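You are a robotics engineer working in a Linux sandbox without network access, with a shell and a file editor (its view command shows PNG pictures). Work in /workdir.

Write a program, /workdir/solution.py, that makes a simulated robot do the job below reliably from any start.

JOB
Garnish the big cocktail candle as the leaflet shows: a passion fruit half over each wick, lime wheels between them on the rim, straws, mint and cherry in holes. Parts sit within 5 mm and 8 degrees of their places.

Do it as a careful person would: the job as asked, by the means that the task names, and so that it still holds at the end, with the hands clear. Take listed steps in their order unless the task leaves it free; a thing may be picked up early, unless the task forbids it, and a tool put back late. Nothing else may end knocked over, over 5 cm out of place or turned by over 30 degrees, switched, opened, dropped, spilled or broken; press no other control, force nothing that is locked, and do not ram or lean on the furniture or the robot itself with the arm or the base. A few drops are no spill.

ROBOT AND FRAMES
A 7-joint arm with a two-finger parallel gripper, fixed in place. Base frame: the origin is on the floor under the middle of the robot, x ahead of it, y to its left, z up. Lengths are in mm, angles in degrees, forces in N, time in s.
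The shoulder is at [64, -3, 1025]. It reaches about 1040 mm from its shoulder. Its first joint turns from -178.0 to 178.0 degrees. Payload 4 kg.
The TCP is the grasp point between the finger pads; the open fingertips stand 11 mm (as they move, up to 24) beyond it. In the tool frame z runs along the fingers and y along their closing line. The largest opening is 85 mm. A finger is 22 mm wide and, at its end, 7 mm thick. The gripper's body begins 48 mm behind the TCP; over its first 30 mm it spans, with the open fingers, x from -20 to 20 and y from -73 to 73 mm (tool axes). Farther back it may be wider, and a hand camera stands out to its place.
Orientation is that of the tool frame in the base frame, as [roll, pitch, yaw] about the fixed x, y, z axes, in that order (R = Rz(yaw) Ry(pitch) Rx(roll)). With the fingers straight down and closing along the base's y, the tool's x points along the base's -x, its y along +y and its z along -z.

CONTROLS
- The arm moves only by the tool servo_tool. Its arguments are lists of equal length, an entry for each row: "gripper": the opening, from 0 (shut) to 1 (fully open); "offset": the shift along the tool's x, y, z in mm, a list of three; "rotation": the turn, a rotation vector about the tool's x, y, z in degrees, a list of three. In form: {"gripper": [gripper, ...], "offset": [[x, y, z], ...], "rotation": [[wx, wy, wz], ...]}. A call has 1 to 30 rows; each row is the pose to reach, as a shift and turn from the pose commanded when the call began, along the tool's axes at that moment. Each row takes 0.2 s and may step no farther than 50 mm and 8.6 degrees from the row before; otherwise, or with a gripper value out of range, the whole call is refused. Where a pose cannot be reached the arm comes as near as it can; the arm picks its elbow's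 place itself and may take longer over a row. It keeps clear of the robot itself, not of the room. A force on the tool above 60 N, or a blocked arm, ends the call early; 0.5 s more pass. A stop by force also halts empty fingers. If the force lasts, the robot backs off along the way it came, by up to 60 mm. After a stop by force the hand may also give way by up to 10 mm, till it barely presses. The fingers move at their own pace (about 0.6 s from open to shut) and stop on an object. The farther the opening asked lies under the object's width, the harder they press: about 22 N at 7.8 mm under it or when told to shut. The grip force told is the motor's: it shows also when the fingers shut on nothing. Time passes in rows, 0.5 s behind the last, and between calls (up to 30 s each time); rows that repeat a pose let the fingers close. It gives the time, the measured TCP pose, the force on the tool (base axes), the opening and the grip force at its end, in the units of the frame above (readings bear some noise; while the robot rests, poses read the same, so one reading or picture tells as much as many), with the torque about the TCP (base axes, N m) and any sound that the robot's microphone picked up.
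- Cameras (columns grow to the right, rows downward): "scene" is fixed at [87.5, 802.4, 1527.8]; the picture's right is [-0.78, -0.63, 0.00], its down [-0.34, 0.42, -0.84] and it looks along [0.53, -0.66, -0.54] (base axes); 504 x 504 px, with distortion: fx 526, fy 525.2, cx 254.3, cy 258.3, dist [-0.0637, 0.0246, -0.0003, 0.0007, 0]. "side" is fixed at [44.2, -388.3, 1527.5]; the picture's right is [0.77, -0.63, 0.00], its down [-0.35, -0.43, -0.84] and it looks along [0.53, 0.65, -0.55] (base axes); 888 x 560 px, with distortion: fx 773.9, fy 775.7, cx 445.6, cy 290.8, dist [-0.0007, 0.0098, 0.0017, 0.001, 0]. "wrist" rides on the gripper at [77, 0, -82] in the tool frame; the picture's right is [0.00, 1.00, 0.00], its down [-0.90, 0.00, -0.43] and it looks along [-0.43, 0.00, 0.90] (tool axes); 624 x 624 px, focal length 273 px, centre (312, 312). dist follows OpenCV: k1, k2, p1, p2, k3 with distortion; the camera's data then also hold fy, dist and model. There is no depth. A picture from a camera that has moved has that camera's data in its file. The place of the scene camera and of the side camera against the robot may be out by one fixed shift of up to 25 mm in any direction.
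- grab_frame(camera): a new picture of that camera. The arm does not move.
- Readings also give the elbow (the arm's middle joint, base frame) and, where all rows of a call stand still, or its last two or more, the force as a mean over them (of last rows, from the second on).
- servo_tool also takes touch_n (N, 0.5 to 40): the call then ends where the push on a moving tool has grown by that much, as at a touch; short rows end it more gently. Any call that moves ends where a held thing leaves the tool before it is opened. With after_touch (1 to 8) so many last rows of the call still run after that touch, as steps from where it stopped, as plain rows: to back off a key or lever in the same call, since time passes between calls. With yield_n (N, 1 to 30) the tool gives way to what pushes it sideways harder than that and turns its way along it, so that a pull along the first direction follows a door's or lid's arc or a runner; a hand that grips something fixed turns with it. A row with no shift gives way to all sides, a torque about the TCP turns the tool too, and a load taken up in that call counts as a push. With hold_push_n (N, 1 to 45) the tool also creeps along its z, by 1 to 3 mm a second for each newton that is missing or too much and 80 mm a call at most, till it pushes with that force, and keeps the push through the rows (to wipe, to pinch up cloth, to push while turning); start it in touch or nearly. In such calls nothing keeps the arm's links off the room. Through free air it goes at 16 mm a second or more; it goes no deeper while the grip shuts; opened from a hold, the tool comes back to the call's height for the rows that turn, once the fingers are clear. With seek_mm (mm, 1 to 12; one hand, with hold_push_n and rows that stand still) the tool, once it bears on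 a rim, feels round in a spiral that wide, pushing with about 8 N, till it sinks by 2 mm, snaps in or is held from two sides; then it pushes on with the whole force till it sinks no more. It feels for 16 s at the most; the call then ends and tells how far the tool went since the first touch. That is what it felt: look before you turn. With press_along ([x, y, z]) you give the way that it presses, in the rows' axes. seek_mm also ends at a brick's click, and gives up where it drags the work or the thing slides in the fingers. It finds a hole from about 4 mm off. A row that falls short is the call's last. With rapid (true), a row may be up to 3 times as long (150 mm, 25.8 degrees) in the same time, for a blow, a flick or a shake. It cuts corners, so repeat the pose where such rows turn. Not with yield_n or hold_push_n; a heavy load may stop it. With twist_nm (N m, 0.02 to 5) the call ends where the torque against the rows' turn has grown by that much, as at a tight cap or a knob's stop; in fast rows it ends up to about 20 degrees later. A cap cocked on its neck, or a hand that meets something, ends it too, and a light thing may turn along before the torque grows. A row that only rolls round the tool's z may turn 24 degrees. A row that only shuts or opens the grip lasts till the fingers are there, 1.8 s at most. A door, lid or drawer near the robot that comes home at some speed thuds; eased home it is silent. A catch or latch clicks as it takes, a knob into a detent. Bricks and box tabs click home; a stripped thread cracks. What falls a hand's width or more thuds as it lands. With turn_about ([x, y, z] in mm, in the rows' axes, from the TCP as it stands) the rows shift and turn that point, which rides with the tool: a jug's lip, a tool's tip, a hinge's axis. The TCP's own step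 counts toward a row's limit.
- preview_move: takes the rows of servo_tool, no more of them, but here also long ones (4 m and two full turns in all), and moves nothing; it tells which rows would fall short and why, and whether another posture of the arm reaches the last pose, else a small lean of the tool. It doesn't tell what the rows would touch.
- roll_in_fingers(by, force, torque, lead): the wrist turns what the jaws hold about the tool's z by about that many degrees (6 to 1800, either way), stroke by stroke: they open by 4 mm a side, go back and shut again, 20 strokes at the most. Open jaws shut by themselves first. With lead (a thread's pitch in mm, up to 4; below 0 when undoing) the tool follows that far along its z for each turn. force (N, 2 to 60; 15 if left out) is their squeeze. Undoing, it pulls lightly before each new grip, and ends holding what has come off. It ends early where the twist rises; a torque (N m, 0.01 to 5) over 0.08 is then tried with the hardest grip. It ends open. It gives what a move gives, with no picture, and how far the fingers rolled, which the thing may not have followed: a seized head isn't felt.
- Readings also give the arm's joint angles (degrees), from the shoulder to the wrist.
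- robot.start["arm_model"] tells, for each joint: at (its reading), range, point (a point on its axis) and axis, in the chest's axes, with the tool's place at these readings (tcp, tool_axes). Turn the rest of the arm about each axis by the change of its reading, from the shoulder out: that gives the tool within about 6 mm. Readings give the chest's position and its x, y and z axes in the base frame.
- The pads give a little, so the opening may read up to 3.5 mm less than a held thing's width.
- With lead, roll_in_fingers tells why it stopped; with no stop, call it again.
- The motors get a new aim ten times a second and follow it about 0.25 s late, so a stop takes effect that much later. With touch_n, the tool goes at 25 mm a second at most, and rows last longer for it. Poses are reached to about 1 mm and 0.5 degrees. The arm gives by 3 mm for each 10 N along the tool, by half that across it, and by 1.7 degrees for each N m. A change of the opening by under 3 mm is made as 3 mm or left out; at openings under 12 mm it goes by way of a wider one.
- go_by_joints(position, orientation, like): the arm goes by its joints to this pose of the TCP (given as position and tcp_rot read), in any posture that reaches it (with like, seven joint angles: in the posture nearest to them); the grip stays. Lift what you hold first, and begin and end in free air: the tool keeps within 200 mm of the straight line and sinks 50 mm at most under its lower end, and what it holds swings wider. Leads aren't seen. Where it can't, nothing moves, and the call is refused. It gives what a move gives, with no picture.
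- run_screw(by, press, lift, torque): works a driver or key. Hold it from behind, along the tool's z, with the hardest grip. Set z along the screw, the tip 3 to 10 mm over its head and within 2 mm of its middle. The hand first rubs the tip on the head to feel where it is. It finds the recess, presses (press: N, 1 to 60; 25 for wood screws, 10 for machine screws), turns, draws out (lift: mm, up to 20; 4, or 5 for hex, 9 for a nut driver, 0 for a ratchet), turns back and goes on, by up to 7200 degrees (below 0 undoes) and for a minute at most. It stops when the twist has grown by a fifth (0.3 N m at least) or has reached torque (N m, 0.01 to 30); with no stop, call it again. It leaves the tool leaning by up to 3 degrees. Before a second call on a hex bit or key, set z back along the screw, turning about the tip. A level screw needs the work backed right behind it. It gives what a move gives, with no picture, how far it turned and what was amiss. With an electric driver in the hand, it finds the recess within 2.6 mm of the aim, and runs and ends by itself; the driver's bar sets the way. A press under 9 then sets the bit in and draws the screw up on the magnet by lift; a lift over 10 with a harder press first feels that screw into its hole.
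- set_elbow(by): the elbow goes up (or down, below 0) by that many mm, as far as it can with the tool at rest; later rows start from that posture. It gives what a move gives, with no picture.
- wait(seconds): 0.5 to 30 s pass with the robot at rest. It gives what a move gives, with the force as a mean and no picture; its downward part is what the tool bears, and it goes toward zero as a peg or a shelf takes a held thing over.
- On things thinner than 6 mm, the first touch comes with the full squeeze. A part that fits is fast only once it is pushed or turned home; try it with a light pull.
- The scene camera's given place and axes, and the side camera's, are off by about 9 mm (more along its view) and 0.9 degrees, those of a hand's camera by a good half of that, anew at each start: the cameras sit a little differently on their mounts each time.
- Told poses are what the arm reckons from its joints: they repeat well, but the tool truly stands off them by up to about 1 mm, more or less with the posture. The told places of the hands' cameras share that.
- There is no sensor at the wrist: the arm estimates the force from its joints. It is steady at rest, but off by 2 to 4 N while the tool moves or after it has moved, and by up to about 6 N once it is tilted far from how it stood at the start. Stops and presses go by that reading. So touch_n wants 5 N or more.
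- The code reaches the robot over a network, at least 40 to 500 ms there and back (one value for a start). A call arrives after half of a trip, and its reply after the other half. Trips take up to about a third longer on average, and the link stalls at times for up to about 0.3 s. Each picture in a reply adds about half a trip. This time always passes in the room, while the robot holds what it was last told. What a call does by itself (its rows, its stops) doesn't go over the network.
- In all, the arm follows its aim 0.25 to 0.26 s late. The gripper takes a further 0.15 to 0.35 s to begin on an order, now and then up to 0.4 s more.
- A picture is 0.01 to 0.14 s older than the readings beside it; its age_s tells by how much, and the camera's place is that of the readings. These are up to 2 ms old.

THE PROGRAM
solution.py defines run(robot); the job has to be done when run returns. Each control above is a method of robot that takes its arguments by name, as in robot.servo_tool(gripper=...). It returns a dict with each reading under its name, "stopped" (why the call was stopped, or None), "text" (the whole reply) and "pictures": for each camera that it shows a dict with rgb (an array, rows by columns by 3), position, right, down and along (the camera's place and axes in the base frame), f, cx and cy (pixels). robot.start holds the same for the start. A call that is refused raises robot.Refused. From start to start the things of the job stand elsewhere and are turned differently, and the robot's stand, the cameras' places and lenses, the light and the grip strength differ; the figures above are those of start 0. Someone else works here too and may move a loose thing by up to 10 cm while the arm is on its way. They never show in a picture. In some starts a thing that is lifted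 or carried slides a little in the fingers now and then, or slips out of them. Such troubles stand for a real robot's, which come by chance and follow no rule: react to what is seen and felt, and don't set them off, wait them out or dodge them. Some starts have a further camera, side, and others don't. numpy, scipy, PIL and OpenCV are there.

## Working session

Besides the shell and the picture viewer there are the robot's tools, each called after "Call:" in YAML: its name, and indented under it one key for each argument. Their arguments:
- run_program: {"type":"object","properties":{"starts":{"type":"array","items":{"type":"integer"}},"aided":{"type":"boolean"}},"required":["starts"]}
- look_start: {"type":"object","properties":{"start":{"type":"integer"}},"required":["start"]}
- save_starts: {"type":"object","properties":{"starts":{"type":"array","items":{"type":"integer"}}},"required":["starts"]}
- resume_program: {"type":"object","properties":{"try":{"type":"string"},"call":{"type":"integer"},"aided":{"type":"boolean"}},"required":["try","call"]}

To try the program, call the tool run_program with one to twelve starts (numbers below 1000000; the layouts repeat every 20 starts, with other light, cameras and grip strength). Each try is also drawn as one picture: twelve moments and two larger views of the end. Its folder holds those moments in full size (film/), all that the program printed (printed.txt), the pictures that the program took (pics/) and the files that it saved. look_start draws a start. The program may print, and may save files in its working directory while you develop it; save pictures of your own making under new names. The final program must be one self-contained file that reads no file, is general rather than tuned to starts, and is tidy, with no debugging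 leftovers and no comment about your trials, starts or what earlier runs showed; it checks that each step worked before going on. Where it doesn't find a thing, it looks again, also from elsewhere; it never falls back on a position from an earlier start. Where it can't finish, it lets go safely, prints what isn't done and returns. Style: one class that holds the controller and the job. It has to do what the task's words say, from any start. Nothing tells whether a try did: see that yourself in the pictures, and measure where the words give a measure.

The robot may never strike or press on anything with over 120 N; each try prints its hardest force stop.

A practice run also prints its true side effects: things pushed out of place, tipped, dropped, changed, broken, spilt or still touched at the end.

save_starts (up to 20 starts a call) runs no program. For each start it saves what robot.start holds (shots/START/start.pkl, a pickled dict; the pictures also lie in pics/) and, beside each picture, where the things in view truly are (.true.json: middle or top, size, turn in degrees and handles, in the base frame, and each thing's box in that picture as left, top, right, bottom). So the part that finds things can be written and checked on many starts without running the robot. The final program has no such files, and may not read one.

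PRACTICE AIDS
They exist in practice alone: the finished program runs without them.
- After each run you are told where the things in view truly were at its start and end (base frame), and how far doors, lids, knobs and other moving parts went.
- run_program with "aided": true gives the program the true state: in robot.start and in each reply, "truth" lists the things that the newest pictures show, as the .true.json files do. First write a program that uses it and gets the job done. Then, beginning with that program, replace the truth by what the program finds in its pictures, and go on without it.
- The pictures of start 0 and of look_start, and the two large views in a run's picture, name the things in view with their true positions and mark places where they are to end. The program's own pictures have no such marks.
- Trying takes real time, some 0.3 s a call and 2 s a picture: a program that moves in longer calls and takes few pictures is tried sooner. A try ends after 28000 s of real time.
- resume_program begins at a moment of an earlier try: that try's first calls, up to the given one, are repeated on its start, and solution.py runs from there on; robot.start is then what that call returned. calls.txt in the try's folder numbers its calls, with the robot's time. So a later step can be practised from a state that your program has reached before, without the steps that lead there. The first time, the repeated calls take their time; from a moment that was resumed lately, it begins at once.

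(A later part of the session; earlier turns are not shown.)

View /workdir/dev/a.png

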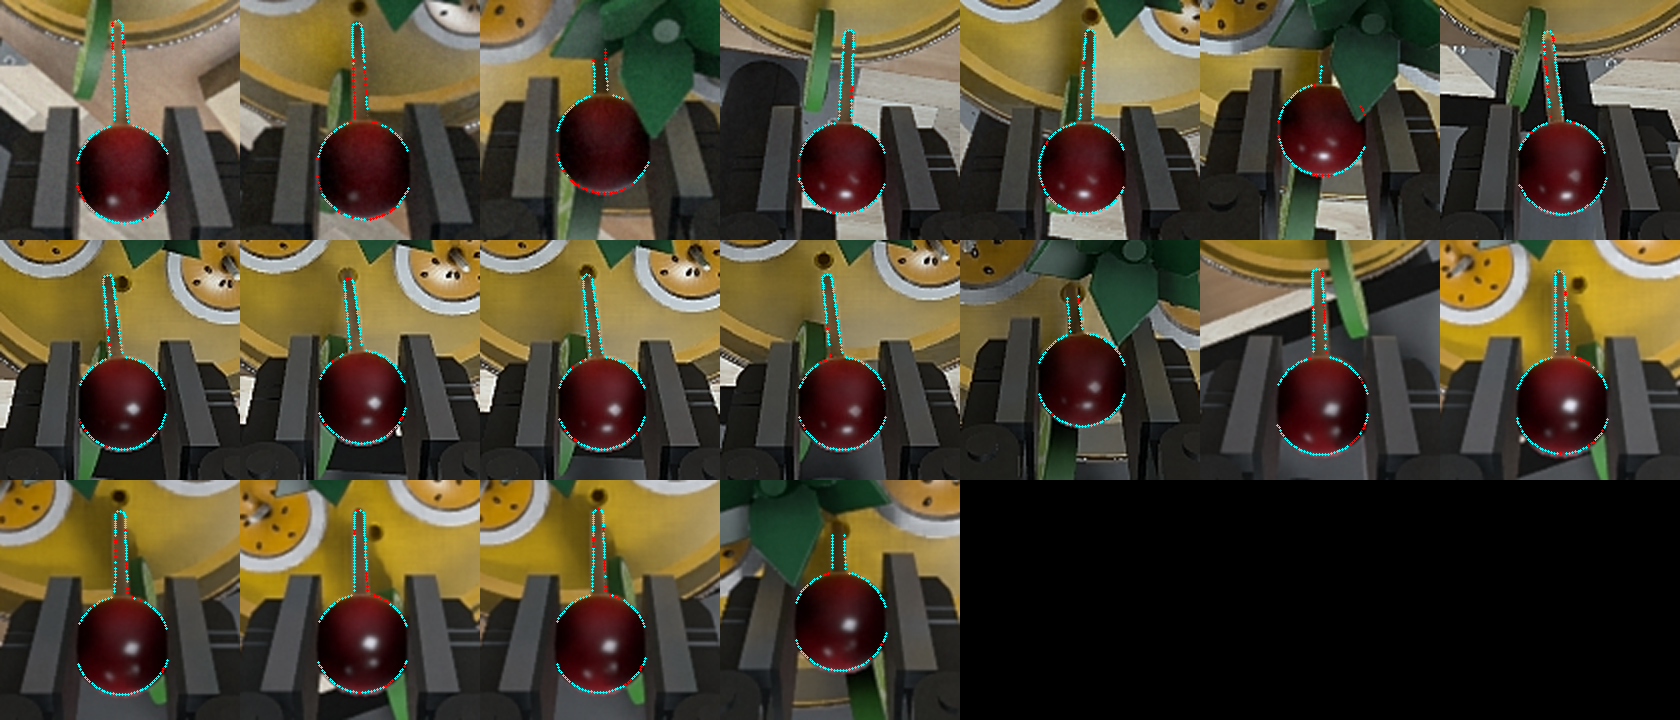

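```bash
cd /workdir/dev && wc -l p1_vision.py p2_job.py p3_debug.py && cat mk.sh && cat p1_vision.py
```

```text
  455 p1_vision.py
  494 p2_job.py
   64 p3_debug.py
 1013 total
cd /workdir/dev; cat p1_vision.py p2_job.py > prog.py; if [ "$1" = final ]; then cp prog.py ../solution.py; else cat prog.py p3_debug.py > ../solution.py; fi; python -c "import prog"
"""Garnish the big cocktail candle in the leaflet's order.

Everything is measured with the hand camera: 3D models of the candle and the parts are found by
colour and then fitted to the picture's edges, on the bench, in the fingers and once in place.
Lengths are in mm and angles in degrees; a pose is a 4 x 4 matrix in the base frame.
"""
import itertools
from types import SimpleNamespace as Record

import cv2
import numpy as np
from scipy.optimize import least_squares
from scipy.spatial.transform import Rotation

X, Y, Z = np.eye(3)


# ---------------------------------------------------------------- geometry

def pose(rotation=np.eye(3), origin=(0, 0, 0)):
    result = np.eye(4)
    result[:3, :3], result[:3, 3] = rotation, origin
    return result


def turn(vector):
    return Rotation.from_rotvec(vector, degrees=True).as_matrix()


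def turn_of(rotation):
    return Rotation.from_matrix(rotation).as_rotvec(degrees=True)


def swing(start, end):
    """The smallest rotation that takes one direction to another."""
    return Rotation.align_vectors([end], [start])[0].as_matrix()


def put(frame, points):
    return np.asarray(points, float) @ frame[:3, :3].T + frame[:3, 3]


def shifted(frame, shift):
    return pose(frame[:3, :3], frame[:3, 3] + shift)


def radial(degrees):
    angle = np.radians(degrees)
    return np.stack([np.cos(angle), np.sin(angle), 0 * angle], -1)


def circle(radius, height=0.0, count=24):
    return radius * radial(np.arange(count) * 360 / count) + height * Z


def angle_between(a, b):
    return np.degrees(np.arctan2(np.linalg.norm(np.cross(a, b)), np.dot(a, b)))


def bearing(direction):
    return np.degrees(np.arctan2(direction[1], direction[0]))


def ramp(value, low, high):
    return np.clip((value - low) / (high - low), 0, 1)


def hand(yaw, lean=0.0):
    """Tool axes, fingers down. The camera looks toward the bearing `yaw`; `lean` raises its view."""
    return turn(yaw * Z) @ np.diag([-1.0, 1.0, -1.0]) @ turn(-lean * Y)


def yaw_of(rotation):
    return (bearing(rotation[:3, 1]) - 90) % 360


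# ---------------------------------------------------------------- the gripper

CAMERA_MOUNT = pose(Rotation.from_euler("xyz", [-25.47, 0, 90], degrees=True).as_matrix(), [77, 0, -81.6])
FULL_GAP = 85.0


def fingertip(gap):
    """How far the fingertips stand beyond the TCP."""
    return np.sqrt(57 ** 2 - (gap / 2 - 6) ** 2) - 32.8


def gripper_boxes(gap):
    """Low and high corners, in the tool frame, of boxes round the fingers and the hand."""
    inner, tip = gap / 2, fingertip(gap)
    finger = np.array([[[-11, inner, tip - 38], [11, inner + 7.5, tip]],
                       [[-11, inner + 5, tip - 38], [11, inner + 16, tip - 11]],
                       [[-19, inner + 1, -48], [19, 42 + 0.37 * gap, tip - 38]]])
    body = np.array([[[-22, -73, -78], [22, 73, -48]],
                     [[-48, -48, -300], [48, 48, -78]],
                     [[-100, -30, -150], [100, 30, -78]]])
    return np.concatenate([finger, np.sort(finger * [1, -1, 1], axis=1), body])


# ---------------------------------------------------------------- the things
# A shape has convex `solids` (corners, edge tone), painted `lines` (points, direction out of the
# tone, surface normal, edge tone) and `probes` (points, tone, share of them that should show it).

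WAX_HEIGHT = 78.0                      # of the wax's top over the bench
RIM_RADIUS, RIM_HEIGHT = 77.5, 25.0    # heights on the candle count from the wax's top
WICK_RADIUS, WICK_HEIGHT = 36.0, 34.0
HOLE_RADIUS, HOLE_DEPTH, CHAMFER = 40.0, 28.0, 1.25
STRIPE_PITCH, STRIPE_WIDTH = 110 / 6, 7.7


def ring_line(radius, height, slope, tone, outward=1):
    """A circle on a surface that slopes by so many degrees; the tone lies inside it if `outward` is 1."""
    spokes = circle(1, count=int(24 + 3 * radius))
    cos, sin = radial(slope)[:2]
    return radius * spokes + height * Z, outward * (cos * spokes - sin * Z), sin * spokes + cos * Z, tone


def lathe(*profile):
    return np.vstack([circle(radius, height, 32) for radius, height in profile])


def rod(low, high, count):
    return np.linspace(low, high, count)[:, None] * Z


def fruit_shape():
    bowl = lathe((9.5, 0), (15, 3.5), (18.5, 8), (20.3, 13), (21, 18.5), (20.9, 20.7))
    return Record(solids=[(bowl, "any")], centre=14 * Z,
                  lines=[ring_line(20.9, 19.0, 80, "pith"), ring_line(16.25, 21, 0, "any"),
                         ring_line(15.5, 19.7, -60, "any"), ring_line(2.5, 18.5, 0, "dark")],
                  probes=[(circle(18.2, 21, 16), "white", 1.0), (circle(8, 19, 12), "orange", 0.5)])


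def lime_shape():
    disc = np.vstack([circle(24, side, 64) for side in (-3.5, 3.5)])[:, [0, 2, 1]]
    inside = np.vstack([22 * radial(np.linspace(-60, 240, 14)) + side * Z for side in (-2.5, 2.5)])
    return Record(solids=[(disc, "green")], centre=0 * Z, lines=[],
                  probes=[(inside[:, [0, 2, 1]], "green", 1.0)])


def mint_shape():
    solids = [(lathe((1.6, 0), (1.6, 65)), "green"),
              (lathe((1.5, 65), (5.6, 69), (5.6, 86), (3, 90)), "green")]
    inside = []
    for offset, root, wide, tip in ((0, (3, 77), (12.2, 81.4), (19, 84.6)), (60, (2, 83), (7.4, 89.6), (13.7, 96.9))):
        leaf = np.array([[root[0], 3.5, root[1]], [root[0], -3.5, root[1]], [wide[0], 5.6, wide[1]],
                         [wide[0], -5.6, wide[1]], [tip[0], 0, tip[1]]])
        for k in range(3):
            corners = leaf @ turn((offset + 120 * k) * Z).T
            solids.append((np.vstack([corners - 0.5 * Z, corners + 0.5 * Z]), "green"))
            inside.append(0.75 * corners[2:] + 0.25 * corners.mean(0))
    return Record(solids=solids, centre=84.6 * Z, lines=[],
                  probes=[(np.vstack(inside + [rod(70, 88, 4)]), "green", 1.0)])


def cherry_shape():
    ball = lathe(*(10.2 * radial(np.linspace(-85, 85, 18))[:, :2])) + 69.5 * Z
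    inside = 8.5 * np.vstack([circle(1, 0, 8), circle(0.7, 0.7, 6), circle(0.7, -0.7, 6)]) + 69.5 * Z
    return Record(solids=[(lathe((1.6, 0), (1.6, 60)), "tan"), (ball, "red")], centre=69.5 * Z, lines=[],
                  probes=[(inside, "red", 1.0)])


def straw_shape():
    lines = []
    for side in (-1, 1):
        angles = np.arange(-360, 7 * 360, 15.0)
        heights = angles / 360 * STRIPE_PITCH + side * STRIPE_WIDTH / 2
        angles, heights = angles[abs(heights - 55) < 53], heights[abs(heights - 55) < 53]
        normals = radial(-angles)
        along = 4 * radial(-angles - 90) + STRIPE_PITCH / (2 * np.pi) * Z
        across = np.cross(normals, along / np.linalg.norm(along, axis=1, keepdims=True))
        lines.append((4 * normals + heights[:, None] * Z, across * np.sign(across[:, 2:]) * side, normals, "pink"))
    return Record(solids=[(lathe((3.92, 0), (3.92, 110)), "any")], centre=95 * Z, lines=lines,
                  probes=[(rod(low, low + 2 * STRIPE_PITCH, 18), "rosy", 0.5) for low in (28, 52, 73)])


SHAPES = {"fruit": fruit_shape(), "lime": lime_shape(), "mint": mint_shape(),
          "cherry": cherry_shape(), "straw": straw_shape()}


WAX = Record(centre=0 * Z, probes=[(np.vstack([circle(r, 0, r // 3) for r in (25, 45, 60, 70)]), "yellow", 1.0),
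                                   (circle(100), "plain", 1.0)])
CANDLE_CLOUD = np.vstack([circle(r, h, 96) for r, h in ((76, RIM_HEIGHT), (80, RIM_HEIGHT), (80, 0), (80, -25))]
                         + [WICK_RADIUS * radial(angle) + rod(4, WICK_HEIGHT, 6) for angle in (60, 180, 300)]
                         + [circle(r, 0, r) for r in range(5, 80, 10)])


def candle_shape(holes, fruits):
    """The candle's wax with these places' holes open and with fruit halves at those places."""
    probes = []
    for place in holes:
        probes.append((place.mouth + circle(place.bore - 1.2, 0, 6), "hole", 1.0))
        probes.append((place.mouth + circle(place.bore + 2.2, 0, 6), "clear", 0.8))
    probes += [(place.mouth + circle(18.2, 21, 12), "white", 1.0) for place in fruits]
    return Record(centre=0 * Z, probes=probes)


def cloud_of(shape):
    """Points all over the shape's surface."""
    points = []
    for corners, _ in shape.solids:
        low, high = corners[:, 2].min(), corners[:, 2].max()
        points.append(corners[::1 + len(corners) // 100])
        points += [corners[corners[:, 2] == low][::4] + rise * Z for rise in np.arange(5, high - low, 5) if high - low > 50]
    return np.vstack(points)


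# ---------------------------------------------------------------- pictures
# A view has the colours `rgb`, the poses `camera` and `tool`, the fingers' `gap` and the lens.

SIZE_SLACK = 1.2   # percent
SHARED_TONES = {"any": 0.0, "tan": 0.4, "red": 0.7}   # may also lie outside an edge, and count this much there


def tone(view, name):
    """A map of the picture that is high where it shows this tone."""
    if name not in view.maps:
        r, g, b = cv2.split(cv2.GaussianBlur(view.rgb, (0, 0), 0.7) + 6)
        view.maps[name] = {
            "any": lambda: np.ones_like(r),
            "green": lambda: ramp(g / r, 1.02, 1.15) * ramp(g / b, 1.04, 1.15),
            "red": lambda: ramp(r / g, 1.6, 2.2) * ramp(r / b, 1.4, 1.8),
            "tan": lambda: ramp(r / g, 1.15, 1.25) * ramp(r / g, 2.0, 1.7) * ramp(b / g, 0.35, 0.5) * ramp(b / g, 0.95, 0.85),
            "pink": lambda: ramp(r / g, 1.3, 1.7) * ramp(b / g, 0.9, 1.05),
            "rosy": lambda: ramp((r - 3 * g + 2 * b) / r, 0.04, 0.2) * ramp(r / b, 1.1, 1.3),
            "purple": lambda: ramp(b / g, 1.1, 1.3) * ramp(r / g, 1.05, 1.25) * ramp(r / b, 1.6, 1.3),
            "orange": lambda: ramp(b / r, 0.5, 0.35),
            "yellow": lambda: ramp((g - b) / (abs(r - b) + 1), 0.55, 0.66) * ramp(b / g, 0.82, 0.7) * ramp(r / g, 0.95, 1.05),
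            "plain": lambda: 1 - tone(view, "yellow"),
            "white": lambda: ramp(b / r, 0.7, 0.84) * ramp(g, 50, 80),
            "light": lambda: np.log(view.rgb[..., :2].mean(2) + 10),
            "pith": lambda: 2 * np.log(g),
            "dark": lambda: -4 * np.log(r + g / 2),
            "hole": lambda: ramp(r / cv2.medianBlur(r.clip(0, 255).astype(np.uint8), 41), 0.85, 0.55),
            "clear": lambda: 1 - tone(view, "hole"),
        }[name]().astype(np.float32)
    return view.maps[name]


def project(view, points):
    local = (points - view.camera[:3, 3]) @ view.camera[:3, :3]
    return view.centre + view.focal * local[..., :2] / np.maximum(local[..., 2:], 1.0)


def back_project(view, pixels, height):
    """Where the rays through these pixels meet a level plane."""
    flat = (np.asarray(pixels, float) - view.centre) / view.focal
    rays = np.concatenate([flat, np.ones_like(flat[..., :1])], -1) @ view.camera[:3, :3].T
    return view.camera[:3, 3] + rays * (height - view.camera[2, 3]) / rays[..., 2:]


def sample(image, pixels):
    flat = pixels.reshape(-1, 2).astype(np.float32)
    padded = np.resize(flat, (len(flat) // 1024 + 1, 1024, 2))
    values = cv2.remap(image, padded, None, cv2.INTER_LINEAR)
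    return values.reshape((-1,) + image.shape[2:])[:len(flat)].reshape(pixels.shape[:-1] + image.shape[2:])


def hull(view, corners):
    """A convex solid's outline: its corners' indices, their pixels and the sides' outward normals."""
    pixels = project(view, corners)
    order = cv2.convexHull(pixels.astype(np.float32), returnPoints=False)[:, 0]
    pixels = pixels[order]
    sides = np.roll(pixels, -1, 0) - pixels
    lengths = np.linalg.norm(sides, axis=1) + 1e-9
    return Record(order=order, pixels=pixels, lengths=lengths, normals=sides[:, ::-1] * [1, -1] / lengths[:, None])


def covers(outline, pixels, margin):
    return (pixels @ outline.normals.T - (outline.pixels * outline.normals).sum(1)).max(1) < margin


def in_sight(view, points, others=(), floor=0.0):
    """Which points the camera sees over the level `floor`, past the gripper and the `others` (shape, pose)."""
    pixels = project(view, points)
    seen = np.all((pixels > 8) & (pixels < np.array(view.rgb.shape[1::-1]) - 9), axis=1) & (points[:, 2] > floor)
    to_tool = np.linalg.inv(view.tool)
    eye = put(to_tool, view.camera[:3, 3])
    rays = put(to_tool, points) - eye + 1e-9
    for box in gripper_boxes(view.gap)[:7] + np.array([[-0.7, -0.5, 0], [0.7, 0.5, 0.7]]):
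        cuts = np.sort((box[:, None] - eye) / rays, axis=0)
        seen &= cuts[0].max(1) > np.minimum(cuts[1].min(1), 1)
    depths = np.linalg.norm(rays, axis=1)
    for shape, frame in others:
        for corners, _ in shape.solids:
            corners = put(frame, corners)
            behind = depths > np.linalg.norm(corners.mean(0) - view.camera[:3, 3])
            seen &= ~(behind & covers(hull(view, corners), pixels, 2.0))
    return seen


def model_edges(shape, frame, view, others, floor):
    """Points of the shape that should lie on edges in this view, their normals there and their tones."""
    points, normals, tones = [], [], []
    outlines = [hull(view, put(frame, corners)) for corners, _ in shape.solids]
    for (corners, name), outline in zip(shape.solids, outlines):
        ends = np.cumsum(outline.lengths)
        count = int(np.clip(ends[-1] / 1.5, 8, 400))
        run = (np.arange(count) + 0.5) * ends[-1] / count
        side = np.searchsorted(ends, run)
        first, second = corners[outline.order][side], corners[np.roll(outline.order, -1)][side]
        found = second + (first - second) * ((ends[side] - run) / outline.lengths[side])[:, None]
        free = np.ones(count, bool)
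        for other in outlines:
            if other is not outline:
                free &= ~covers(other, project(view, put(frame, found)), 1.5)
        points.append(found[free])
        normals.append(outline.normals[side][free])
        tones += [name] * free.sum()
    eye = put(np.linalg.inv(frame), view.camera[:3, 3])
    for found, across, facing, name in shape.lines:
        front = ((eye - found) * facing).sum(1) > 0.3 * np.linalg.norm(eye - found, axis=1)
        found, across, facing = found[front], across[front], facing[front]
        here, ahead, out = (project(view, put(frame, found + step)) for step in (0, np.cross(facing, across), across))
        normal = (ahead - here)[:, ::-1] * [1, -1]
        normal *= (np.sign((normal * (out - here)).sum(1)) / np.linalg.norm(normal, axis=1))[:, None]
        points.append(found)
        normals.append(normal)
        tones += [name] * len(found)
    points, normals = np.vstack(points + [np.zeros((0, 3))]), np.vstack(normals + [np.zeros((0, 2))])
    seen = in_sight(view, put(frame, points), others, floor)
    return points[seen], normals[seen], np.array(tones, str)[seen]


def match_edges(shape, frame, view, reach, others=(), floor=0.0):
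    """Look across each model edge, up to `reach` pixels, for the picture's edge of the right tone."""
    points, normals, tones = model_edges(shape, frame, view, others, floor)
    if not len(points):
        return Record(view=view, points=points, normals=normals, tones=tones, goal=np.zeros(0), weight=np.zeros(0))
    pixels = project(view, put(frame, points))
    steps = np.arange(-reach - 2, reach + 2.1, 0.5)
    lines = pixels[:, None] + normals[:, None] * steps[:, None]
    sideways = normals[:, None, ::-1] * [0.7, -0.7]
    colours = sum(sample(view.rgb, lines + k * sideways) for k in (-1, 0, 1)) / 3
    slope = np.linalg.norm(colours[:, 4:] - colours[:, :-4], axis=2)
    below, peak, above = slope[:, 1:-3], slope[:, 2:-2], slope[:, 3:-1]
    gate = np.zeros_like(peak)
    for name in set(tones):
        level = sample(tone(view, name), lines[tones == name])
        gate[tones == name] = level[:, :-8] - SHARED_TONES.get(name, 1) * level[:, 8:]
    steps = steps[4:-4]
    merit = gate.clip(0, 1) * ramp(peak, 4, 16) * ((peak >= below) & (peak > above))
    best = np.arange(len(points)), np.argmax(merit * peak ** 0.5 * np.exp(-0.5 * (steps / reach) ** 2), axis=1)
    bend = np.minimum(below[best] - 2 * peak[best] + above[best], -1e-6)
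    offset = steps[best[1]] + np.clip(0.25 * (below[best] - above[best]) / bend, -0.25, 0.25)
    return Record(view=view, points=points, normals=normals, tones=tones, weight=merit[best],
                  goal=(pixels * normals).sum(1) + offset)


def misses(match, frame):
    """How far, in pixels, the picture's edges lie outside the model's."""
    return match.goal - (project(match.view, put(frame, match.points)) * match.normals).sum(1)


def fit(shape, guess, views, slack, starts=(0,), others=(), floor=0.0, axes=np.eye(3)):
    """Fit a pose to the views' edges. `slack` is how far it may shift along and turn about `axes`.

    Each of the `starts` is a first shift and turn, and the best fit from them is kept. Its `score` is
    the share of the visible model edges that lie on edges of the pictures. The size may vary a little,
    so that blur is not taken for a change of distance.
    """
    pivot = put(guess, shape.centre)
    slack = np.append(slack, SIZE_SLACK)

    def moved(change, sized=True):
        rotation = turn(axes @ change[3:6]) * (1 + sized * change[6] / 100)
        return pose(rotation, pivot + axes @ change[:3] - rotation @ pivot) @ guess

    def errors(matches, change):
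        frame = moved(change)
        return np.concatenate([misses(match, frame) for match in matches])

    def refined(change, reaches):
        for reach in reaches:
            matches = [match_edges(shape, moved(change), view, reach, others, floor) for view in views]
            weight = np.concatenate([match.weight for match in matches])
            error = errors(matches, change)
            slopes = np.stack([error - errors(matches, change + 0.1 * step) for step in np.eye(7)], 1) * 10 * slack
            for width in (reach, reach / 2, reach / 3):
                trust = 0.4 * weight / (1 + (error / width) ** 2) ** 2
                normal = slopes.T @ (trust[:, None] * slopes) + np.eye(7)
                change = change + slack * np.linalg.solve(normal, slopes.T @ (trust * error) - change / slack)
                error = errors(matches, change)
        hits = np.sum(ramp(abs(error), 1.5, 0.5) * ramp(weight, 0, 0.4))
        return Record(pose=moved(change, False), change=change, score=hits / max(len(error), 30),
                      merit=hits - 0.4 * len(error) - 0.7 * np.sum((change / slack) ** 2))

    tries = [refined(np.zeros(7) + start, (4, 3, 2)) for start in starts]
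    return refined(max(tries, key=lambda found: found.merit).change, (2, 2))


def variations(**values):
    """All mixes of these shifts (x, y, z) and turns (rx, ry, rz), as starts for a fit."""
    ticks = [values.get(name, [0]) for name in ("x", "y", "z", "rx", "ry", "rz", "size")]
    return np.stack(np.meshgrid(*ticks), -1).reshape(-1, 7)


def grid(middle, reach, step):
    """Points that fill a box; `reach` and `step` have a value for each axis."""
    ticks = [np.arange(-(r // s), r // s + 1) * s for r, s in zip(reach, step)]
    return middle + np.stack(np.meshgrid(*ticks), -1).reshape(-1, 3)


def vote(shape, views, places, rotations, limit=6, apart=12.0, floor=0.0):
    """The poses, of all `places` for the shape's centre and all `rotations`, whose colours suit best.

    The views that have a place in sight must agree on it; of several views, two at least must see it.
    """
    seen = np.array([in_sight(view, places) for view in views])
    enough = seen.sum(0) >= min(2, len(views))
    places, shares = places[enough], seen[:, enough] / seen[:, enough].sum(0)
    best, choice = np.zeros(len(places)), np.zeros(len(places), int)
    for index, rotation in enumerate(rotations):
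        score, live = np.ones(len(places)), np.arange(len(places))
        for (points, name, part), (view, share) in itertools.product(shape.probes, zip(views, shares)):
            if len(live):
                shown = sample(tone(view, name), project(view, places[live, None] + (points - shape.centre) @ rotation.T))
                shown = np.minimum(shown.mean(1) / part, 0.9 + 0.1 * shown.mean(1))
                score[live] *= (floor + (1 - floor) * shown) ** share[live]
                live = live[score[live] > np.maximum(best[live], 0.1)]
        best[live], choice[live] = score[live], index
    found = []
    while len(found) < limit and best.size and best.max() > 0:
        k = best.argmax()
        rotation = rotations[choice[k]]
        found.append(Record(pose=pose(rotation, places[k] - rotation @ shape.centre), score=best[k]))
        best[np.linalg.norm(places - places[k], axis=1) < apart] = 0
    return found


def coloured(shape, views, places, radius):
    """The places near which all views show the shape's first tone."""
    for view in views:
        distance = np.median(np.linalg.norm(places - view.camera[:3, 3], axis=1)) if len(places) else 1e3
        size = 2 * int(radius * view.focal / distance) + 3
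        near = cv2.dilate(tone(view, shape.probes[0][1]), np.ones((size, size), np.uint8))
        places = places[sample(near, project(view, places)) > 0.6] if len(places) else places
    return places


def hole_centre(view, guess, bore, others=(), reach=4.0):
    """The middle of a chamfered hole in the wax, near `guess`; None if it doesn't show there."""
    spokes = circle(1, count=36)
    spokes = spokes[in_sight(view, guess + (bore + CHAMFER) * spokes, others)]
    if len(spokes) < 22:
        return None
    for step in (0.4, 0.1):
        middles = grid(guess, (reach, reach, 0), (step, step, 1))
        merit = 0
        for radius, depth, most, weight in ((bore, CHAMFER, 0.4, 1), (bore + CHAMFER, 0, 0.15, 2)):
            inside, outside = (sample(tone(view, "light"), project(view, middles[:, None] + r * spokes - depth * Z))
                               for r in (radius - 0.3, radius + 0.3))
            merit = merit + weight * (outside - inside).clip(-0.02, most).mean(1)
        guess, reach = middles[merit.argmax()], 0.6
    return guess if merit.max() > 0.25 else None
```

```bash
cd /workdir/dev && cat p2_job.py
```

```text
def spots(view, name, height, radius, step):
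    """Points at this height that show the tone within `radius`, one for every `step` pixels."""
    size = 2 * int(radius * view.focal / (view.camera[2, 3] - height)) + 1
    near = cv2.dilate(tone(view, name), np.ones((size, size), np.uint8))[::step, ::step]
    points = back_project(view, np.argwhere(near > 0.6)[:, ::-1] * step, height)
    return points[in_sight(view, points) & (np.linalg.norm(points - view.camera[:3, 3], axis=1) < 700)]


def clearance(tool, gap, points):
    """The distance from the hand to the nearest of these points."""
    local = put(np.linalg.inv(tool), points)
    boxes = gripper_boxes(gap)[:, None]
    return np.linalg.norm(np.maximum(boxes[..., 0, :] - local, local - boxes[..., 1, :]).clip(0), axis=2).min()


def twist(tool):
    """How far the wrist is rolled from the middle of its range."""
    return (yaw_of(tool[:3, :3]) - bearing(tool[:3, 3])) % 360 - 180


def spins(angles):
    return [turn(angle * Z) for angle in angles]


# ---------------------------------------------------------------- the job

def kind(name, shape, **facts):
    return Record(name=name, shape=shape, cloud=cloud_of(shape), **facts)


# rest: height of its origin over the bench where it waits; pinch: the point between the pads;
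# beyond: how far that lies beyond the TCP; yaws: the ways it can be gripped; entry: the length of its fit.
FRUIT = kind("passion fruit half", SHAPES["fruit"], rest=8, pinch=19 * Z, beyond=10, width=40.5, spare=14,
             yaws=range(0, 360, 15), spins=[0], entry=WICK_HEIGHT)
LIME = kind("lime wheel", SHAPES["lime"], rest=37, pinch=13 * Z, beyond=14, width=7, spare=16,
            yaws=[0, 180], spins=range(0, 180, 10), entry=22)
MINT = kind("mint sprig", SHAPES["mint"], rest=5, pinch=84.6 * Z, beyond=12, width=34, spare=12,
            yaws=[0, 120, 240], spins=range(0, 120, 20), entry=HOLE_DEPTH)
CHERRY = kind("cherry pick", SHAPES["cherry"], rest=5, pinch=69.5 * Z, beyond=13, width=20.4, spare=12,
              yaws=range(0, 360, 15), spins=[0], entry=HOLE_DEPTH)
STRAW = kind("straw", SHAPES["straw"], rest=6, pinch=96 * Z, beyond=13, width=8, spare=14,
             yaws=range(0, 360, 15), spins=[0], entry=HOLE_DEPTH)


def place(part, radius, angle, height, turns, bore=None):
    """A part's seat in the candle's frame, whose x points from the middle of the wax to the cherry's hole."""
    mouth = radius * radial(angle)
    return Record(kind=part, mouth=mouth, bore=bore,
                  seats=[pose(spin, mouth + height * Z) for spin in spins(angle + np.array(turns))])


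ANY_TURN = range(0, 360, 10)
PLACES = ([place(FRUIT, WICK_RADIUS, angle, 0, ANY_TURN) for angle in (60, 180, 300)]
          + [place(LIME, RIM_RADIUS, angle, 27, [0, 180]) for angle in (0, 120, 240)]
          + [place(MINT, 0, 0, -HOLE_DEPTH, [60, 180, 300], bore=2.45),
             place(CHERRY, HOLE_RADIUS, 0, -HOLE_DEPTH, ANY_TURN, bore=2.45)]
          + [place(STRAW, HOLE_RADIUS, angle, -HOLE_DEPTH, ANY_TURN, bore=4.45) for angle in (120, 240)])

BENCH_HEIGHT = 900.0
TOUCH = 6.0


class Trouble(Exception):
    """The job can't go on."""


class Slipped(Exception):
    """The part is no longer in the fingers."""


class Garnisher:
    def __init__(self, robot):
        self.robot = robot
        self.reading = robot.start
        self.opening = FULL_GAP
        self.mount = CAMERA_MOUNT
        self.greys = []
        self.bench = BENCH_HEIGHT
        self.candle = None
        self.loose = []      # parts that wait: kind, pose
        self.seated = []     # parts on the candle: place, pose in the candle's frame
        self.held = None     # the part in the fingers: kind, pose in the tool frame

    # ------------------------------------------------------------ moving

    @property
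    def tool(self):
        rotation = Rotation.from_euler("xyz", self.reading["tcp_rot"], degrees=True).as_matrix()
        return pose(rotation, self.reading["position"])

    def servo(self, shifts, turns, **guard):
        self.reading = self.robot.servo_tool(gripper=[self.opening / FULL_GAP] * len(shifts),
                                             offset=np.asarray(shifts).tolist(), rotation=np.asarray(turns).tolist(), **guard)
        if self.held and self.reading["finger_gap"] < self.held.kind.width / 3:
            self.held = None
            raise Slipped
        return not self.reading["stopped"]

    def move(self, target, step=35.0, touch=None):
        """Go straight to a pose, `step` mm a row; False where something stops the arm first."""
        roll = twist(target) - twist(self.tool)
        if abs(roll) > 140:
            halfway = pose(turn(roll / 2 * Z) @ self.tool[:3, :3], (self.tool + target)[:3, 3] / 2)
            if not self.move(halfway, step, touch):
                return False
        for _ in range(12):
            change = np.linalg.inv(self.tool) @ target
            shift, spin = change[:3, 3], turn_of(change[:3, :3])
            rows = int(max(np.linalg.norm(shift) / step, np.linalg.norm(spin) / 8)) + 1
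            shares = np.minimum(np.arange(1, min(rows + 1, 30) + 1) / rows, 1)[:, None]
            if not self.servo(shares * shift, shares * spin, **({"touch_n": touch} if touch else {})):
                return False
            if rows <= 30:
                break
        return True

    def settle(self, target):
        """Take out what is left of the way to a pose."""
        for _ in range(3):
            change = np.linalg.inv(self.tool) @ target
            if np.linalg.norm(change[:3, 3]) < 0.25 and np.linalg.norm(turn_of(change[:3, :3])) < 0.15:
                break
            self.move(target, 10)

    def grip(self, opening):
        self.opening = float(np.clip(opening, 0, FULL_GAP))
        self.servo(np.zeros((3, 3)), np.zeros((3, 3)))

    def things(self, without=None):
        """The parts that stand about, as (kind, pose)."""
        return ([(part.kind, part.pose) for part in self.loose if part is not without]
                + [(part.place.kind, self.candle @ part.pose) for part in self.seated if part is not without])

    def obstacles(self, without=None):
        return np.vstack([put(self.candle, CANDLE_CLOUD)] + [put(frame, part.cloud) for part, frame in self.things(without)])

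    def occluders(self, without=None):
        held = [(self.held.kind, self.tool @ self.held.pose)] if self.held and self.held is not without else []
        return [(part.shape, frame) for part, frame in self.things(without) + held]

    def raised(self, tool):
        """This pose, high enough for the hand and what it holds to pass over everything."""
        points = gripper_boxes(self.opening)[:, np.indices((2, 2, 2)).reshape(3, -1).T, [0, 1, 2]].reshape(-1, 3)
        if self.held:
            points = np.vstack([points, put(self.held.pose, self.held.kind.cloud)])
        top = max(self.obstacles()[:, 2].max() if self.candle is not None else 0, self.bench + 120)
        return shifted(tool, max(0, top + 14 - put(tool, points)[:, 2].min()) * Z)

    def travel(self, target):
        """Go up, across and down to a pose."""
        over = self.raised(target)
        for waypoint, touch in ((self.raised(self.tool), None), (over, None), (target, 2 * TOUCH)):
            far = np.linalg.norm((waypoint - self.tool)[:3, 3]) > 2 or waypoint is over
            if far and not self.move(waypoint, touch=touch):
                raise Trouble(f"the arm was stopped on its way ({self.reading['stopped']})")

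    # ------------------------------------------------------------ looking

    def look(self):
        picture = self.robot.grab_frame(camera="wrist")["pictures"]["wrist"]
        rgb = np.float32(picture["rgb"])
        self.greys.append(rgb[590:620, 280:340].mean((0, 1)))   # the gripper's body is a neutral grey
        grey = np.mean(self.greys, axis=0)
        return Record(rgb=rgb * np.float32(grey.mean() / grey), maps={}, tool=self.tool, camera=self.tool @ self.mount,
                      gap=self.reading["finger_gap"], focal=picture["f"],
                      centre=np.array([picture["cx"], picture["cy"]]) - 0.5)

    def look_at(self, point, yaw, lean, distance, aside=0.0):
        axes = hand(yaw, lean)
        self.travel(pose(axes, point - axes @ put(self.mount, [aside, 0, distance])))
        return self.look()

    def open_holes(self):
        return [place for place in PLACES if place.bore and all(part.place is not place for part in self.seated)]

    def holes_in(self, view, candle):
        """The open holes that this view shows near their places, with their middles."""
        found = [(place, hole_centre(view, put(candle, place.mouth), place.bore, self.occluders() if self.seated or self.held else ()))
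                 for place in self.open_holes()]
        return [(place, middle) for place, middle in found if middle is not None]

    def match_candle(self, view, middle, reach, yaws):
        fruits = [part.place for part in self.seated if part.place.kind is FRUIT]
        found = vote(candle_shape(self.open_holes(), fruits), [view], grid(middle, reach, (2, 2, 6)), spins(yaws), 1, floor=0.25)
        return found[0].pose if found and found[0].score > 0.3 else None

    def find_candle(self):
        """Search the bench for the candle, then tell its turn from straight above."""
        level = self.bench + WAX_HEIGHT
        for x, y in ((450, 0), (520, 220), (520, -220), (640, 0)):
            self.travel(pose(hand(180, -10), [x, y, self.bench + 390]))
            view = self.look()
            for disc in vote(WAX, [view], spots(view, "yellow", level, 30, 4), [np.eye(3)], limit=2, apart=120):
                for lean in (-25, -10) if disc.score > 0.35 else ():
                    view = self.look_at(disc.pose[:3, 3], 180, lean, 260)
                    candle = self.match_candle(view, disc.pose[:3, 3], (30, 30, 12), range(0, 360, 3))
                    if candle is not None:
                        return candle
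        raise Trouble("the candle was not found")

    def calibrate(self):
        """Look at the holes from all sides, and solve for the camera's mount and the candle's pose."""
        for _ in range(3):
            self.candle = rough = self.find_candle()
            middle, yaw = np.append(rough[:2, 3], self.bench + WAX_HEIGHT), bearing(rough[:3, 0])
            sightings = []
            for stand in ((180, -20, 200, -75), (180, -20, 200, 75), (90, -5, 190), (180, 0, 180), (270, -5, 190), (270, -25, 250, 60)):
                view = self.look_at(middle, *stand)
                candle = self.match_candle(view, middle, (22, 22, 12), yaw + np.arange(-6, 7, 2))
                if candle is not None:
                    sightings += [(view, place.mouth, project(view, point)) for place, point in self.holes_in(view, candle)]

            def solved(change):
                return (CAMERA_MOUNT @ pose(turn(change[3:6]), change[:3]),
                        pose(turn((yaw + change[9]) * Z), middle + change[6:9]))

            def errors(change):
                mount, candle = solved(change)
                for view, _, _ in sightings:
                    view.camera = view.tool @ mount
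                misfit = [project(view, put(candle, mouth)) - pixel for view, mouth, pixel in sightings]
                return np.append(misfit, 0.2 * change / [6, 6, 8, 1, 1, 1, 30, 30, 10, 5])

            result = least_squares(errors, np.zeros(10), loss="soft_l1", f_scale=0.4)
            if len(sightings) >= 16 and np.percentile(abs(result.fun), 90) < 0.8:
                self.mount, self.candle = solved(result.x)
                self.bench = self.candle[2, 3] - WAX_HEIGHT
                return
        raise Trouble("the candle's holes could not be measured")

    def track_candle(self, view):
        """Correct the candle's pose by the holes in view; False where they aren't near their places."""
        found = self.holes_in(view, self.candle)
        if not found:
            return False
        mouths, middles = np.array([place.mouth for place, _ in found]), np.array([middle for _, middle in found])

        def moved(change):
            return shifted(self.candle, [change[0], change[1], 0]) @ pose(turn(change[2] * Z))

        result = least_squares(lambda change: np.append(put(moved(change), mouths) - middles, change * [0.03, 0.03, 0.3]),
                               np.zeros(3), loss="soft_l1", f_scale=0.3)
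        if np.median(np.linalg.norm(put(moved(result.x), mouths) - middles, axis=1)) > 0.8:
            return False
        self.candle = moved(result.x)
        return True

    def refind_candle(self):
        for _ in range(2):
            candle = self.find_candle()
            self.candle = pose(candle[:3, :3], np.append(candle[:2, 3], self.bench + WAX_HEIGHT))
            if self.track_candle(self.look_at(self.candle[:3, 3], 180, -25, 230)):
                return
        raise Trouble("the candle's holes were not found again")

    def survey(self, offset=(0, 0)):
        """List the parts that wait on the bench."""
        middle = np.append(self.candle[:2, 3] + offset, self.bench + 50)
        views = [self.look_at(middle + side * Y, 180, -20, 380) for side in (-170, 0, 170)]
        self.loose = []
        for part in (FRUIT, LIME, MINT, CHERRY, STRAW):
            height = self.bench + part.rest + part.shape.centre[2]
            places = np.vstack([spots(view, FIRST_TONE[part.name], height, 12, 2) for view in views])
            places = places[np.linalg.norm(places[:, :2] - self.candle[:2, 3], axis=1) > 95]
            found = vote(part.shape, views, places, spins(part.spins), limit=5, apart=25)
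            for one in found:
                if one.score > 0.5:
                    fitted = fit(part.shape, one.pose, views, [3, 3, 1, 1, 1, 400 if part is STRAW else 8],
                                 variations(rz=[0, 120, 240]) if part is STRAW else (0,), floor=self.bench + 31 * (part.rest < 8))
                    if one.score * fitted.score > 0.4:
                        self.loose.append(Record(kind=part, pose=fitted.pose, score=one.score * fitted.score))

    # ------------------------------------------------------------ picking

    def grasps(self, part, frame):
        """Tool poses in which the fingers can take this part."""
        for yaw in part.yaws:
            pinch = part.pinch - 10 * radial(yaw) * (part is MINT)
            axes = frame[:3, :3] @ hand(yaw)
            yield pose(axes, put(frame, pinch) - part.beyond * axes[:, 2])

    def hand_cost(self, tool, gap, points):
        """Low for a pose with room round the open hand, the wrist within its range and little turning."""
        points = points[np.linalg.norm(points[:, :2] - tool[:2, 3], axis=1) < 130]
        room = min(clearance(shifted(tool, rise * Z), gap, points) for rise in (0, 15, 30)) if len(points) else 99
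        return (max(0, 10 - room) ** 2 + max(0, abs(twist(tool)) - 145) ** 2 + 3 * max(0, tool[0, 0])
                + abs(twist(tool) - twist(self.tool)) / 100)

    def best_grasp(self, part, near=None):
        gap, points = part.kind.width + part.kind.spare, self.obstacles(part)
        options = list(self.grasps(part.kind, part.pose))
        if near is not None:
            return min(options, key=lambda tool: np.linalg.norm(turn_of(tool[:3, :3].T @ near[:3, :3])))
        return min(options, key=lambda tool: self.hand_cost(tool, gap, points))

    def examine(self, part):
        """Measure a waiting part from two sides and end above it; returns the grasp, or None if it's gone."""
        kind, grasp = part.kind, self.best_grasp(part)
        self.opening = FULL_GAP
        hover = self.raised(shifted(grasp, 40 * Z))
        self.travel(shifted(hover, 20 * Z - 70 * grasp[:3, 1] * np.sign(grasp[:3, 1] @ (grasp - self.tool)[:3, 3])))
        views = [self.look()]
        self.travel(hover)
        views.append(self.look())
        floor = self.bench + 31 if kind.rest < 8 else 0
        starts = variations(x=[-3, 3], y=[-3, 3], rz={STRAW.name: [0, 120, 240], MINT.name: [-15, 15]}.get(kind.name, [0]))
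        found = fit(kind.shape, part.pose, views, [5, 5, 2, 3, 3, 400 if kind is STRAW else 15], starts, self.occluders(part), floor)
        part.score = found.score
        if found.score < 0.5:
            return None
        part.pose = found.pose
        return self.best_grasp(part, grasp)

    def pick(self, kind):
        """Take a part of this kind and lift it out of its holder."""
        for offset in ((0, 0), (0, 0), (0, 0), (80, 150), (80, -150), (-60, 0), (150, 0)):
            waiting = [part for part in self.loose if part.kind is kind]
            if waiting:
                part = max(waiting, key=lambda part: part.score)
                grasp = self.examine(part)
                if grasp is not None and self.take(part, grasp):
                    return
            self.survey(offset)
        raise Trouble(f"no {kind.name} could be found and taken")

    def take(self, part, grasp):
        kind, axis = part.kind, part.pose[:3, 2]
        self.opening = kind.width + kind.spare
        above = shifted(grasp, -34 * grasp[:3, 2])
        self.move(above, 15)
        self.settle(above)
        if self.move(grasp, 4, TOUCH):
            self.settle(grasp)
            self.grip(0)
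            if abs(self.reading["finger_gap"] - kind.width) < 4:
                self.loose = [other for other in self.loose if other is not part]
                held = np.linalg.inv(self.tool) @ part.pose
                self.held = Record(kind=kind, pose=held)
                self.move(shifted(self.tool, 30 * axis), 4)
                return True
            self.grip(kind.width + kind.spare)
        self.move(above, 10)
        return False

    # ------------------------------------------------------------ placing

    def measure_held(self, view, others):
        """Fit the part in the fingers, where it may have slid; False if it doesn't show."""
        kind = self.held.kind
        guess, axes = view.tool @ self.held.pose, view.tool[:3, :3]
        spin = 400 if kind is STRAW else 5
        found = fit(kind.shape, guess, [view], [3, 1.5, 3, 5, 5, spin], HELD_STARTS[kind.name], others, self.candle[2, 3] + 1, axes)
        self.held.score = found.score
        if found.score > 0.45:
            self.held.pose = np.linalg.inv(view.tool) @ found.pose
        return found.score > 0.45

    def tool_for(self, seat, rise=0.0):
        """The tool pose that holds the part `rise` above this seat."""
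        return shifted(self.candle @ seat, rise * Z) @ np.linalg.inv(self.held.pose)

    def best_seat(self, place):
        """The turn of the part that leaves the hand most room and the camera a view of the holes."""
        kind, points = place.kind, self.obstacles()
        holes = [place] if place.bore else self.open_holes()
        rims = put(self.candle, np.vstack([hole.mouth + circle(hole.bore + 2, 0, 8) for hole in holes]))
        others = self.occluders(self.held)

        def cost(seat):
            hover = self.tool_for(seat, kind.entry + HOVER)
            view = Record(tool=hover, camera=hover @ self.mount, **self.lens)
            view.gap = kind.width
            seen = in_sight(view, rims, others + [(kind.shape, hover @ self.held.pose)]).mean()
            if place.bore:
                seen += in_sight(view, put(hover @ self.held.pose, rod(0, 30, 4)), others).mean()
            return self.hand_cost(self.tool_for(seat), kind.width + RELEASE, points) - 20 * seen

        return min(place.seats, key=cost)

    def line_up(self, place):
        """Bring the part to hover straight over its seat, by sight; returns that seat."""
        rise = place.kind.entry + HOVER
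        for _ in range(3):
            seat = self.best_seat(place)
            self.travel(self.raised(self.tool_for(seat, rise)))
            for round in range(6):
                view = self.look()
                seen = self.measure_held(view, self.occluders(self.held))
                tracked = self.track_candle(view)
                if not tracked and not (round == 0 and place.bore):
                    break
                seat = self.like_held(place, seat)
                goal = self.tool_for(seat, rise)
                miss = (self.candle @ seat - self.tool @ self.held.pose)[:3, 3] + rise * Z
                if not self.move(shifted(goal, max(0, -miss[2]) * Z), 10, 2 * TOUCH) or not self.move(goal, 5, TOUCH):
                    self.move(self.raised(self.tool), 10)
                    break
                self.settle(goal)
                if seen and tracked and np.linalg.norm(miss[:2]) < 2.0 and abs(miss[2]) < 12:
                    return seat
            self.refind_candle()
        raise Trouble(f"the {place.kind.name} could not be lined up with its place")

    def like_held(self, place, seat):
        """For a part that may sit at any turn, the seat that keeps its present turn."""
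        if len(place.seats) <= 3:
            return seat
        now = (np.linalg.inv(self.candle) @ self.tool @ self.held.pose)[:3, :3]
        return pose(swing(now[:, 2], Z) @ now, seat[:3, 3])

    def height_over(self, seat):
        return (self.tool @ self.held.pose - self.candle @ seat)[2, 3]

    def insert(self, place):
        """Lower the part into its seat by feel, and let go only once it is seen to be there."""
        kind = place.kind
        for nudge in (0, 0, 1.5, -1.5, 3, -3):
            seat = self.line_up(place)
            aside = nudge * radial(bearing(self.tool[:3, 0]))
            for rise, step in ((kind.entry + 5, 4), (kind.entry - 6, 1), (4, 2), (-2, 1)):
                if not self.move(shifted(self.tool_for(seat, rise), aside), step, TOUCH):
                    break
            self.measure_held(self.look(), self.occluders(self.held))
            miss = (self.tool @ self.held.pose - self.candle @ seat)[:3, 3]
            if miss[2] < 8 and np.linalg.norm(miss[:2]) < 4:
                part = Record(place=place, pose=seat)
                self.held = None
                self.grip(kind.width + RELEASE)
                self.move(self.raised(shifted(self.tool, 45 * Z)), 8)
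                self.seated.append(part)
                return part
            self.move(shifted(self.tool, max(5, kind.entry + HOVER - miss[2]) * Z), 5)
        raise Trouble(f"the {kind.name} did not go into its place")

    def sits(self, part, views):
        """Whether the views show this part in its seat."""
        kind, seat = part.place.kind, self.candle @ part.pose
        starts = variations(rz=[0, 120, 240]) if kind is STRAW else variations(x=[-1.5, 1.5], y=[-1.5, 1.5])
        found = fit(kind.shape, seat, views, [3, 3, 3, 4, 4, 400 if kind is STRAW else 6], starts,
                    self.occluders(part), self.candle[2, 3] + 1)
        middle = kind.cloud.mean(0)
        part.score = found.score
        part.off = np.linalg.norm(put(found.pose, middle) - put(seat, middle)), angle_between(found.pose[:3, 2], Z)
        return found.score > 0.4 and part.off[0] < 5 and part.off[1] < 8

    def garnish(self, place):
        for _ in range(4):
            try:
                self.pick(place.kind)
                part = self.insert(place)
            except Slipped:
                self.survey()
                continue
            self.grip(FULL_GAP)
            if self.sits(part, [self.look()]):
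                return
            return
        raise Trouble(f"the {place.kind.name} did not stay in its place")

    # ------------------------------------------------------------ the whole job

    def get_ready(self):
        self.move(shifted(self.tool, max(0, self.bench + 390 - self.tool[2, 3]) * Z))
        angles = Rotation.from_matrix(hand(180, -10)).as_euler("xyz", degrees=True)
        self.reading = self.robot.go_by_joints(position=[450, 0, self.bench + 390], orientation=angles.tolist(),
                                               like=[0, 10, 0, 70, 0, 100, 0])
        view = self.look()
        self.lens = dict(rgb=view.rgb, focal=view.focal, centre=view.centre)
        self.calibrate()
        self.survey()

    def run(self):
        try:
            self.get_ready()
            for place in PLACES:
                self.garnish(place)
            print("The candle is garnished.")
        except (Trouble, self.robot.Refused) as trouble:
            print(f"Not done: {trouble}.")
        self.move(shifted(self.tool, max(0, self.bench + 320 - self.tool[2, 3]) * Z))


HOVER, RELEASE = 16, 12
FIRST_TONE = {FRUIT.name: "orange", LIME.name: "green", MINT.name: "green", CHERRY.name: "red", STRAW.name: "rosy"}
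HELD_STARTS = {FRUIT.name: variations(x=[-4, 0, 4], ry=[-6, 0, 6]), LIME.name: variations(x=[-4, 0, 4], z=[-3, 3]),
               MINT.name: variations(x=[-3, 0, 3], rx=[-5, 0, 5], ry=[-6, 0, 6]),
               CHERRY.name: variations(x=[-3, 3], rx=[-10, -5, 0, 5, 10], ry=[-8, 0, 8]),
               STRAW.name: variations(ry=[-5, 0, 5], rz=[0, 120, 240])}


def run(robot):
    Garnisher(robot).run()
```

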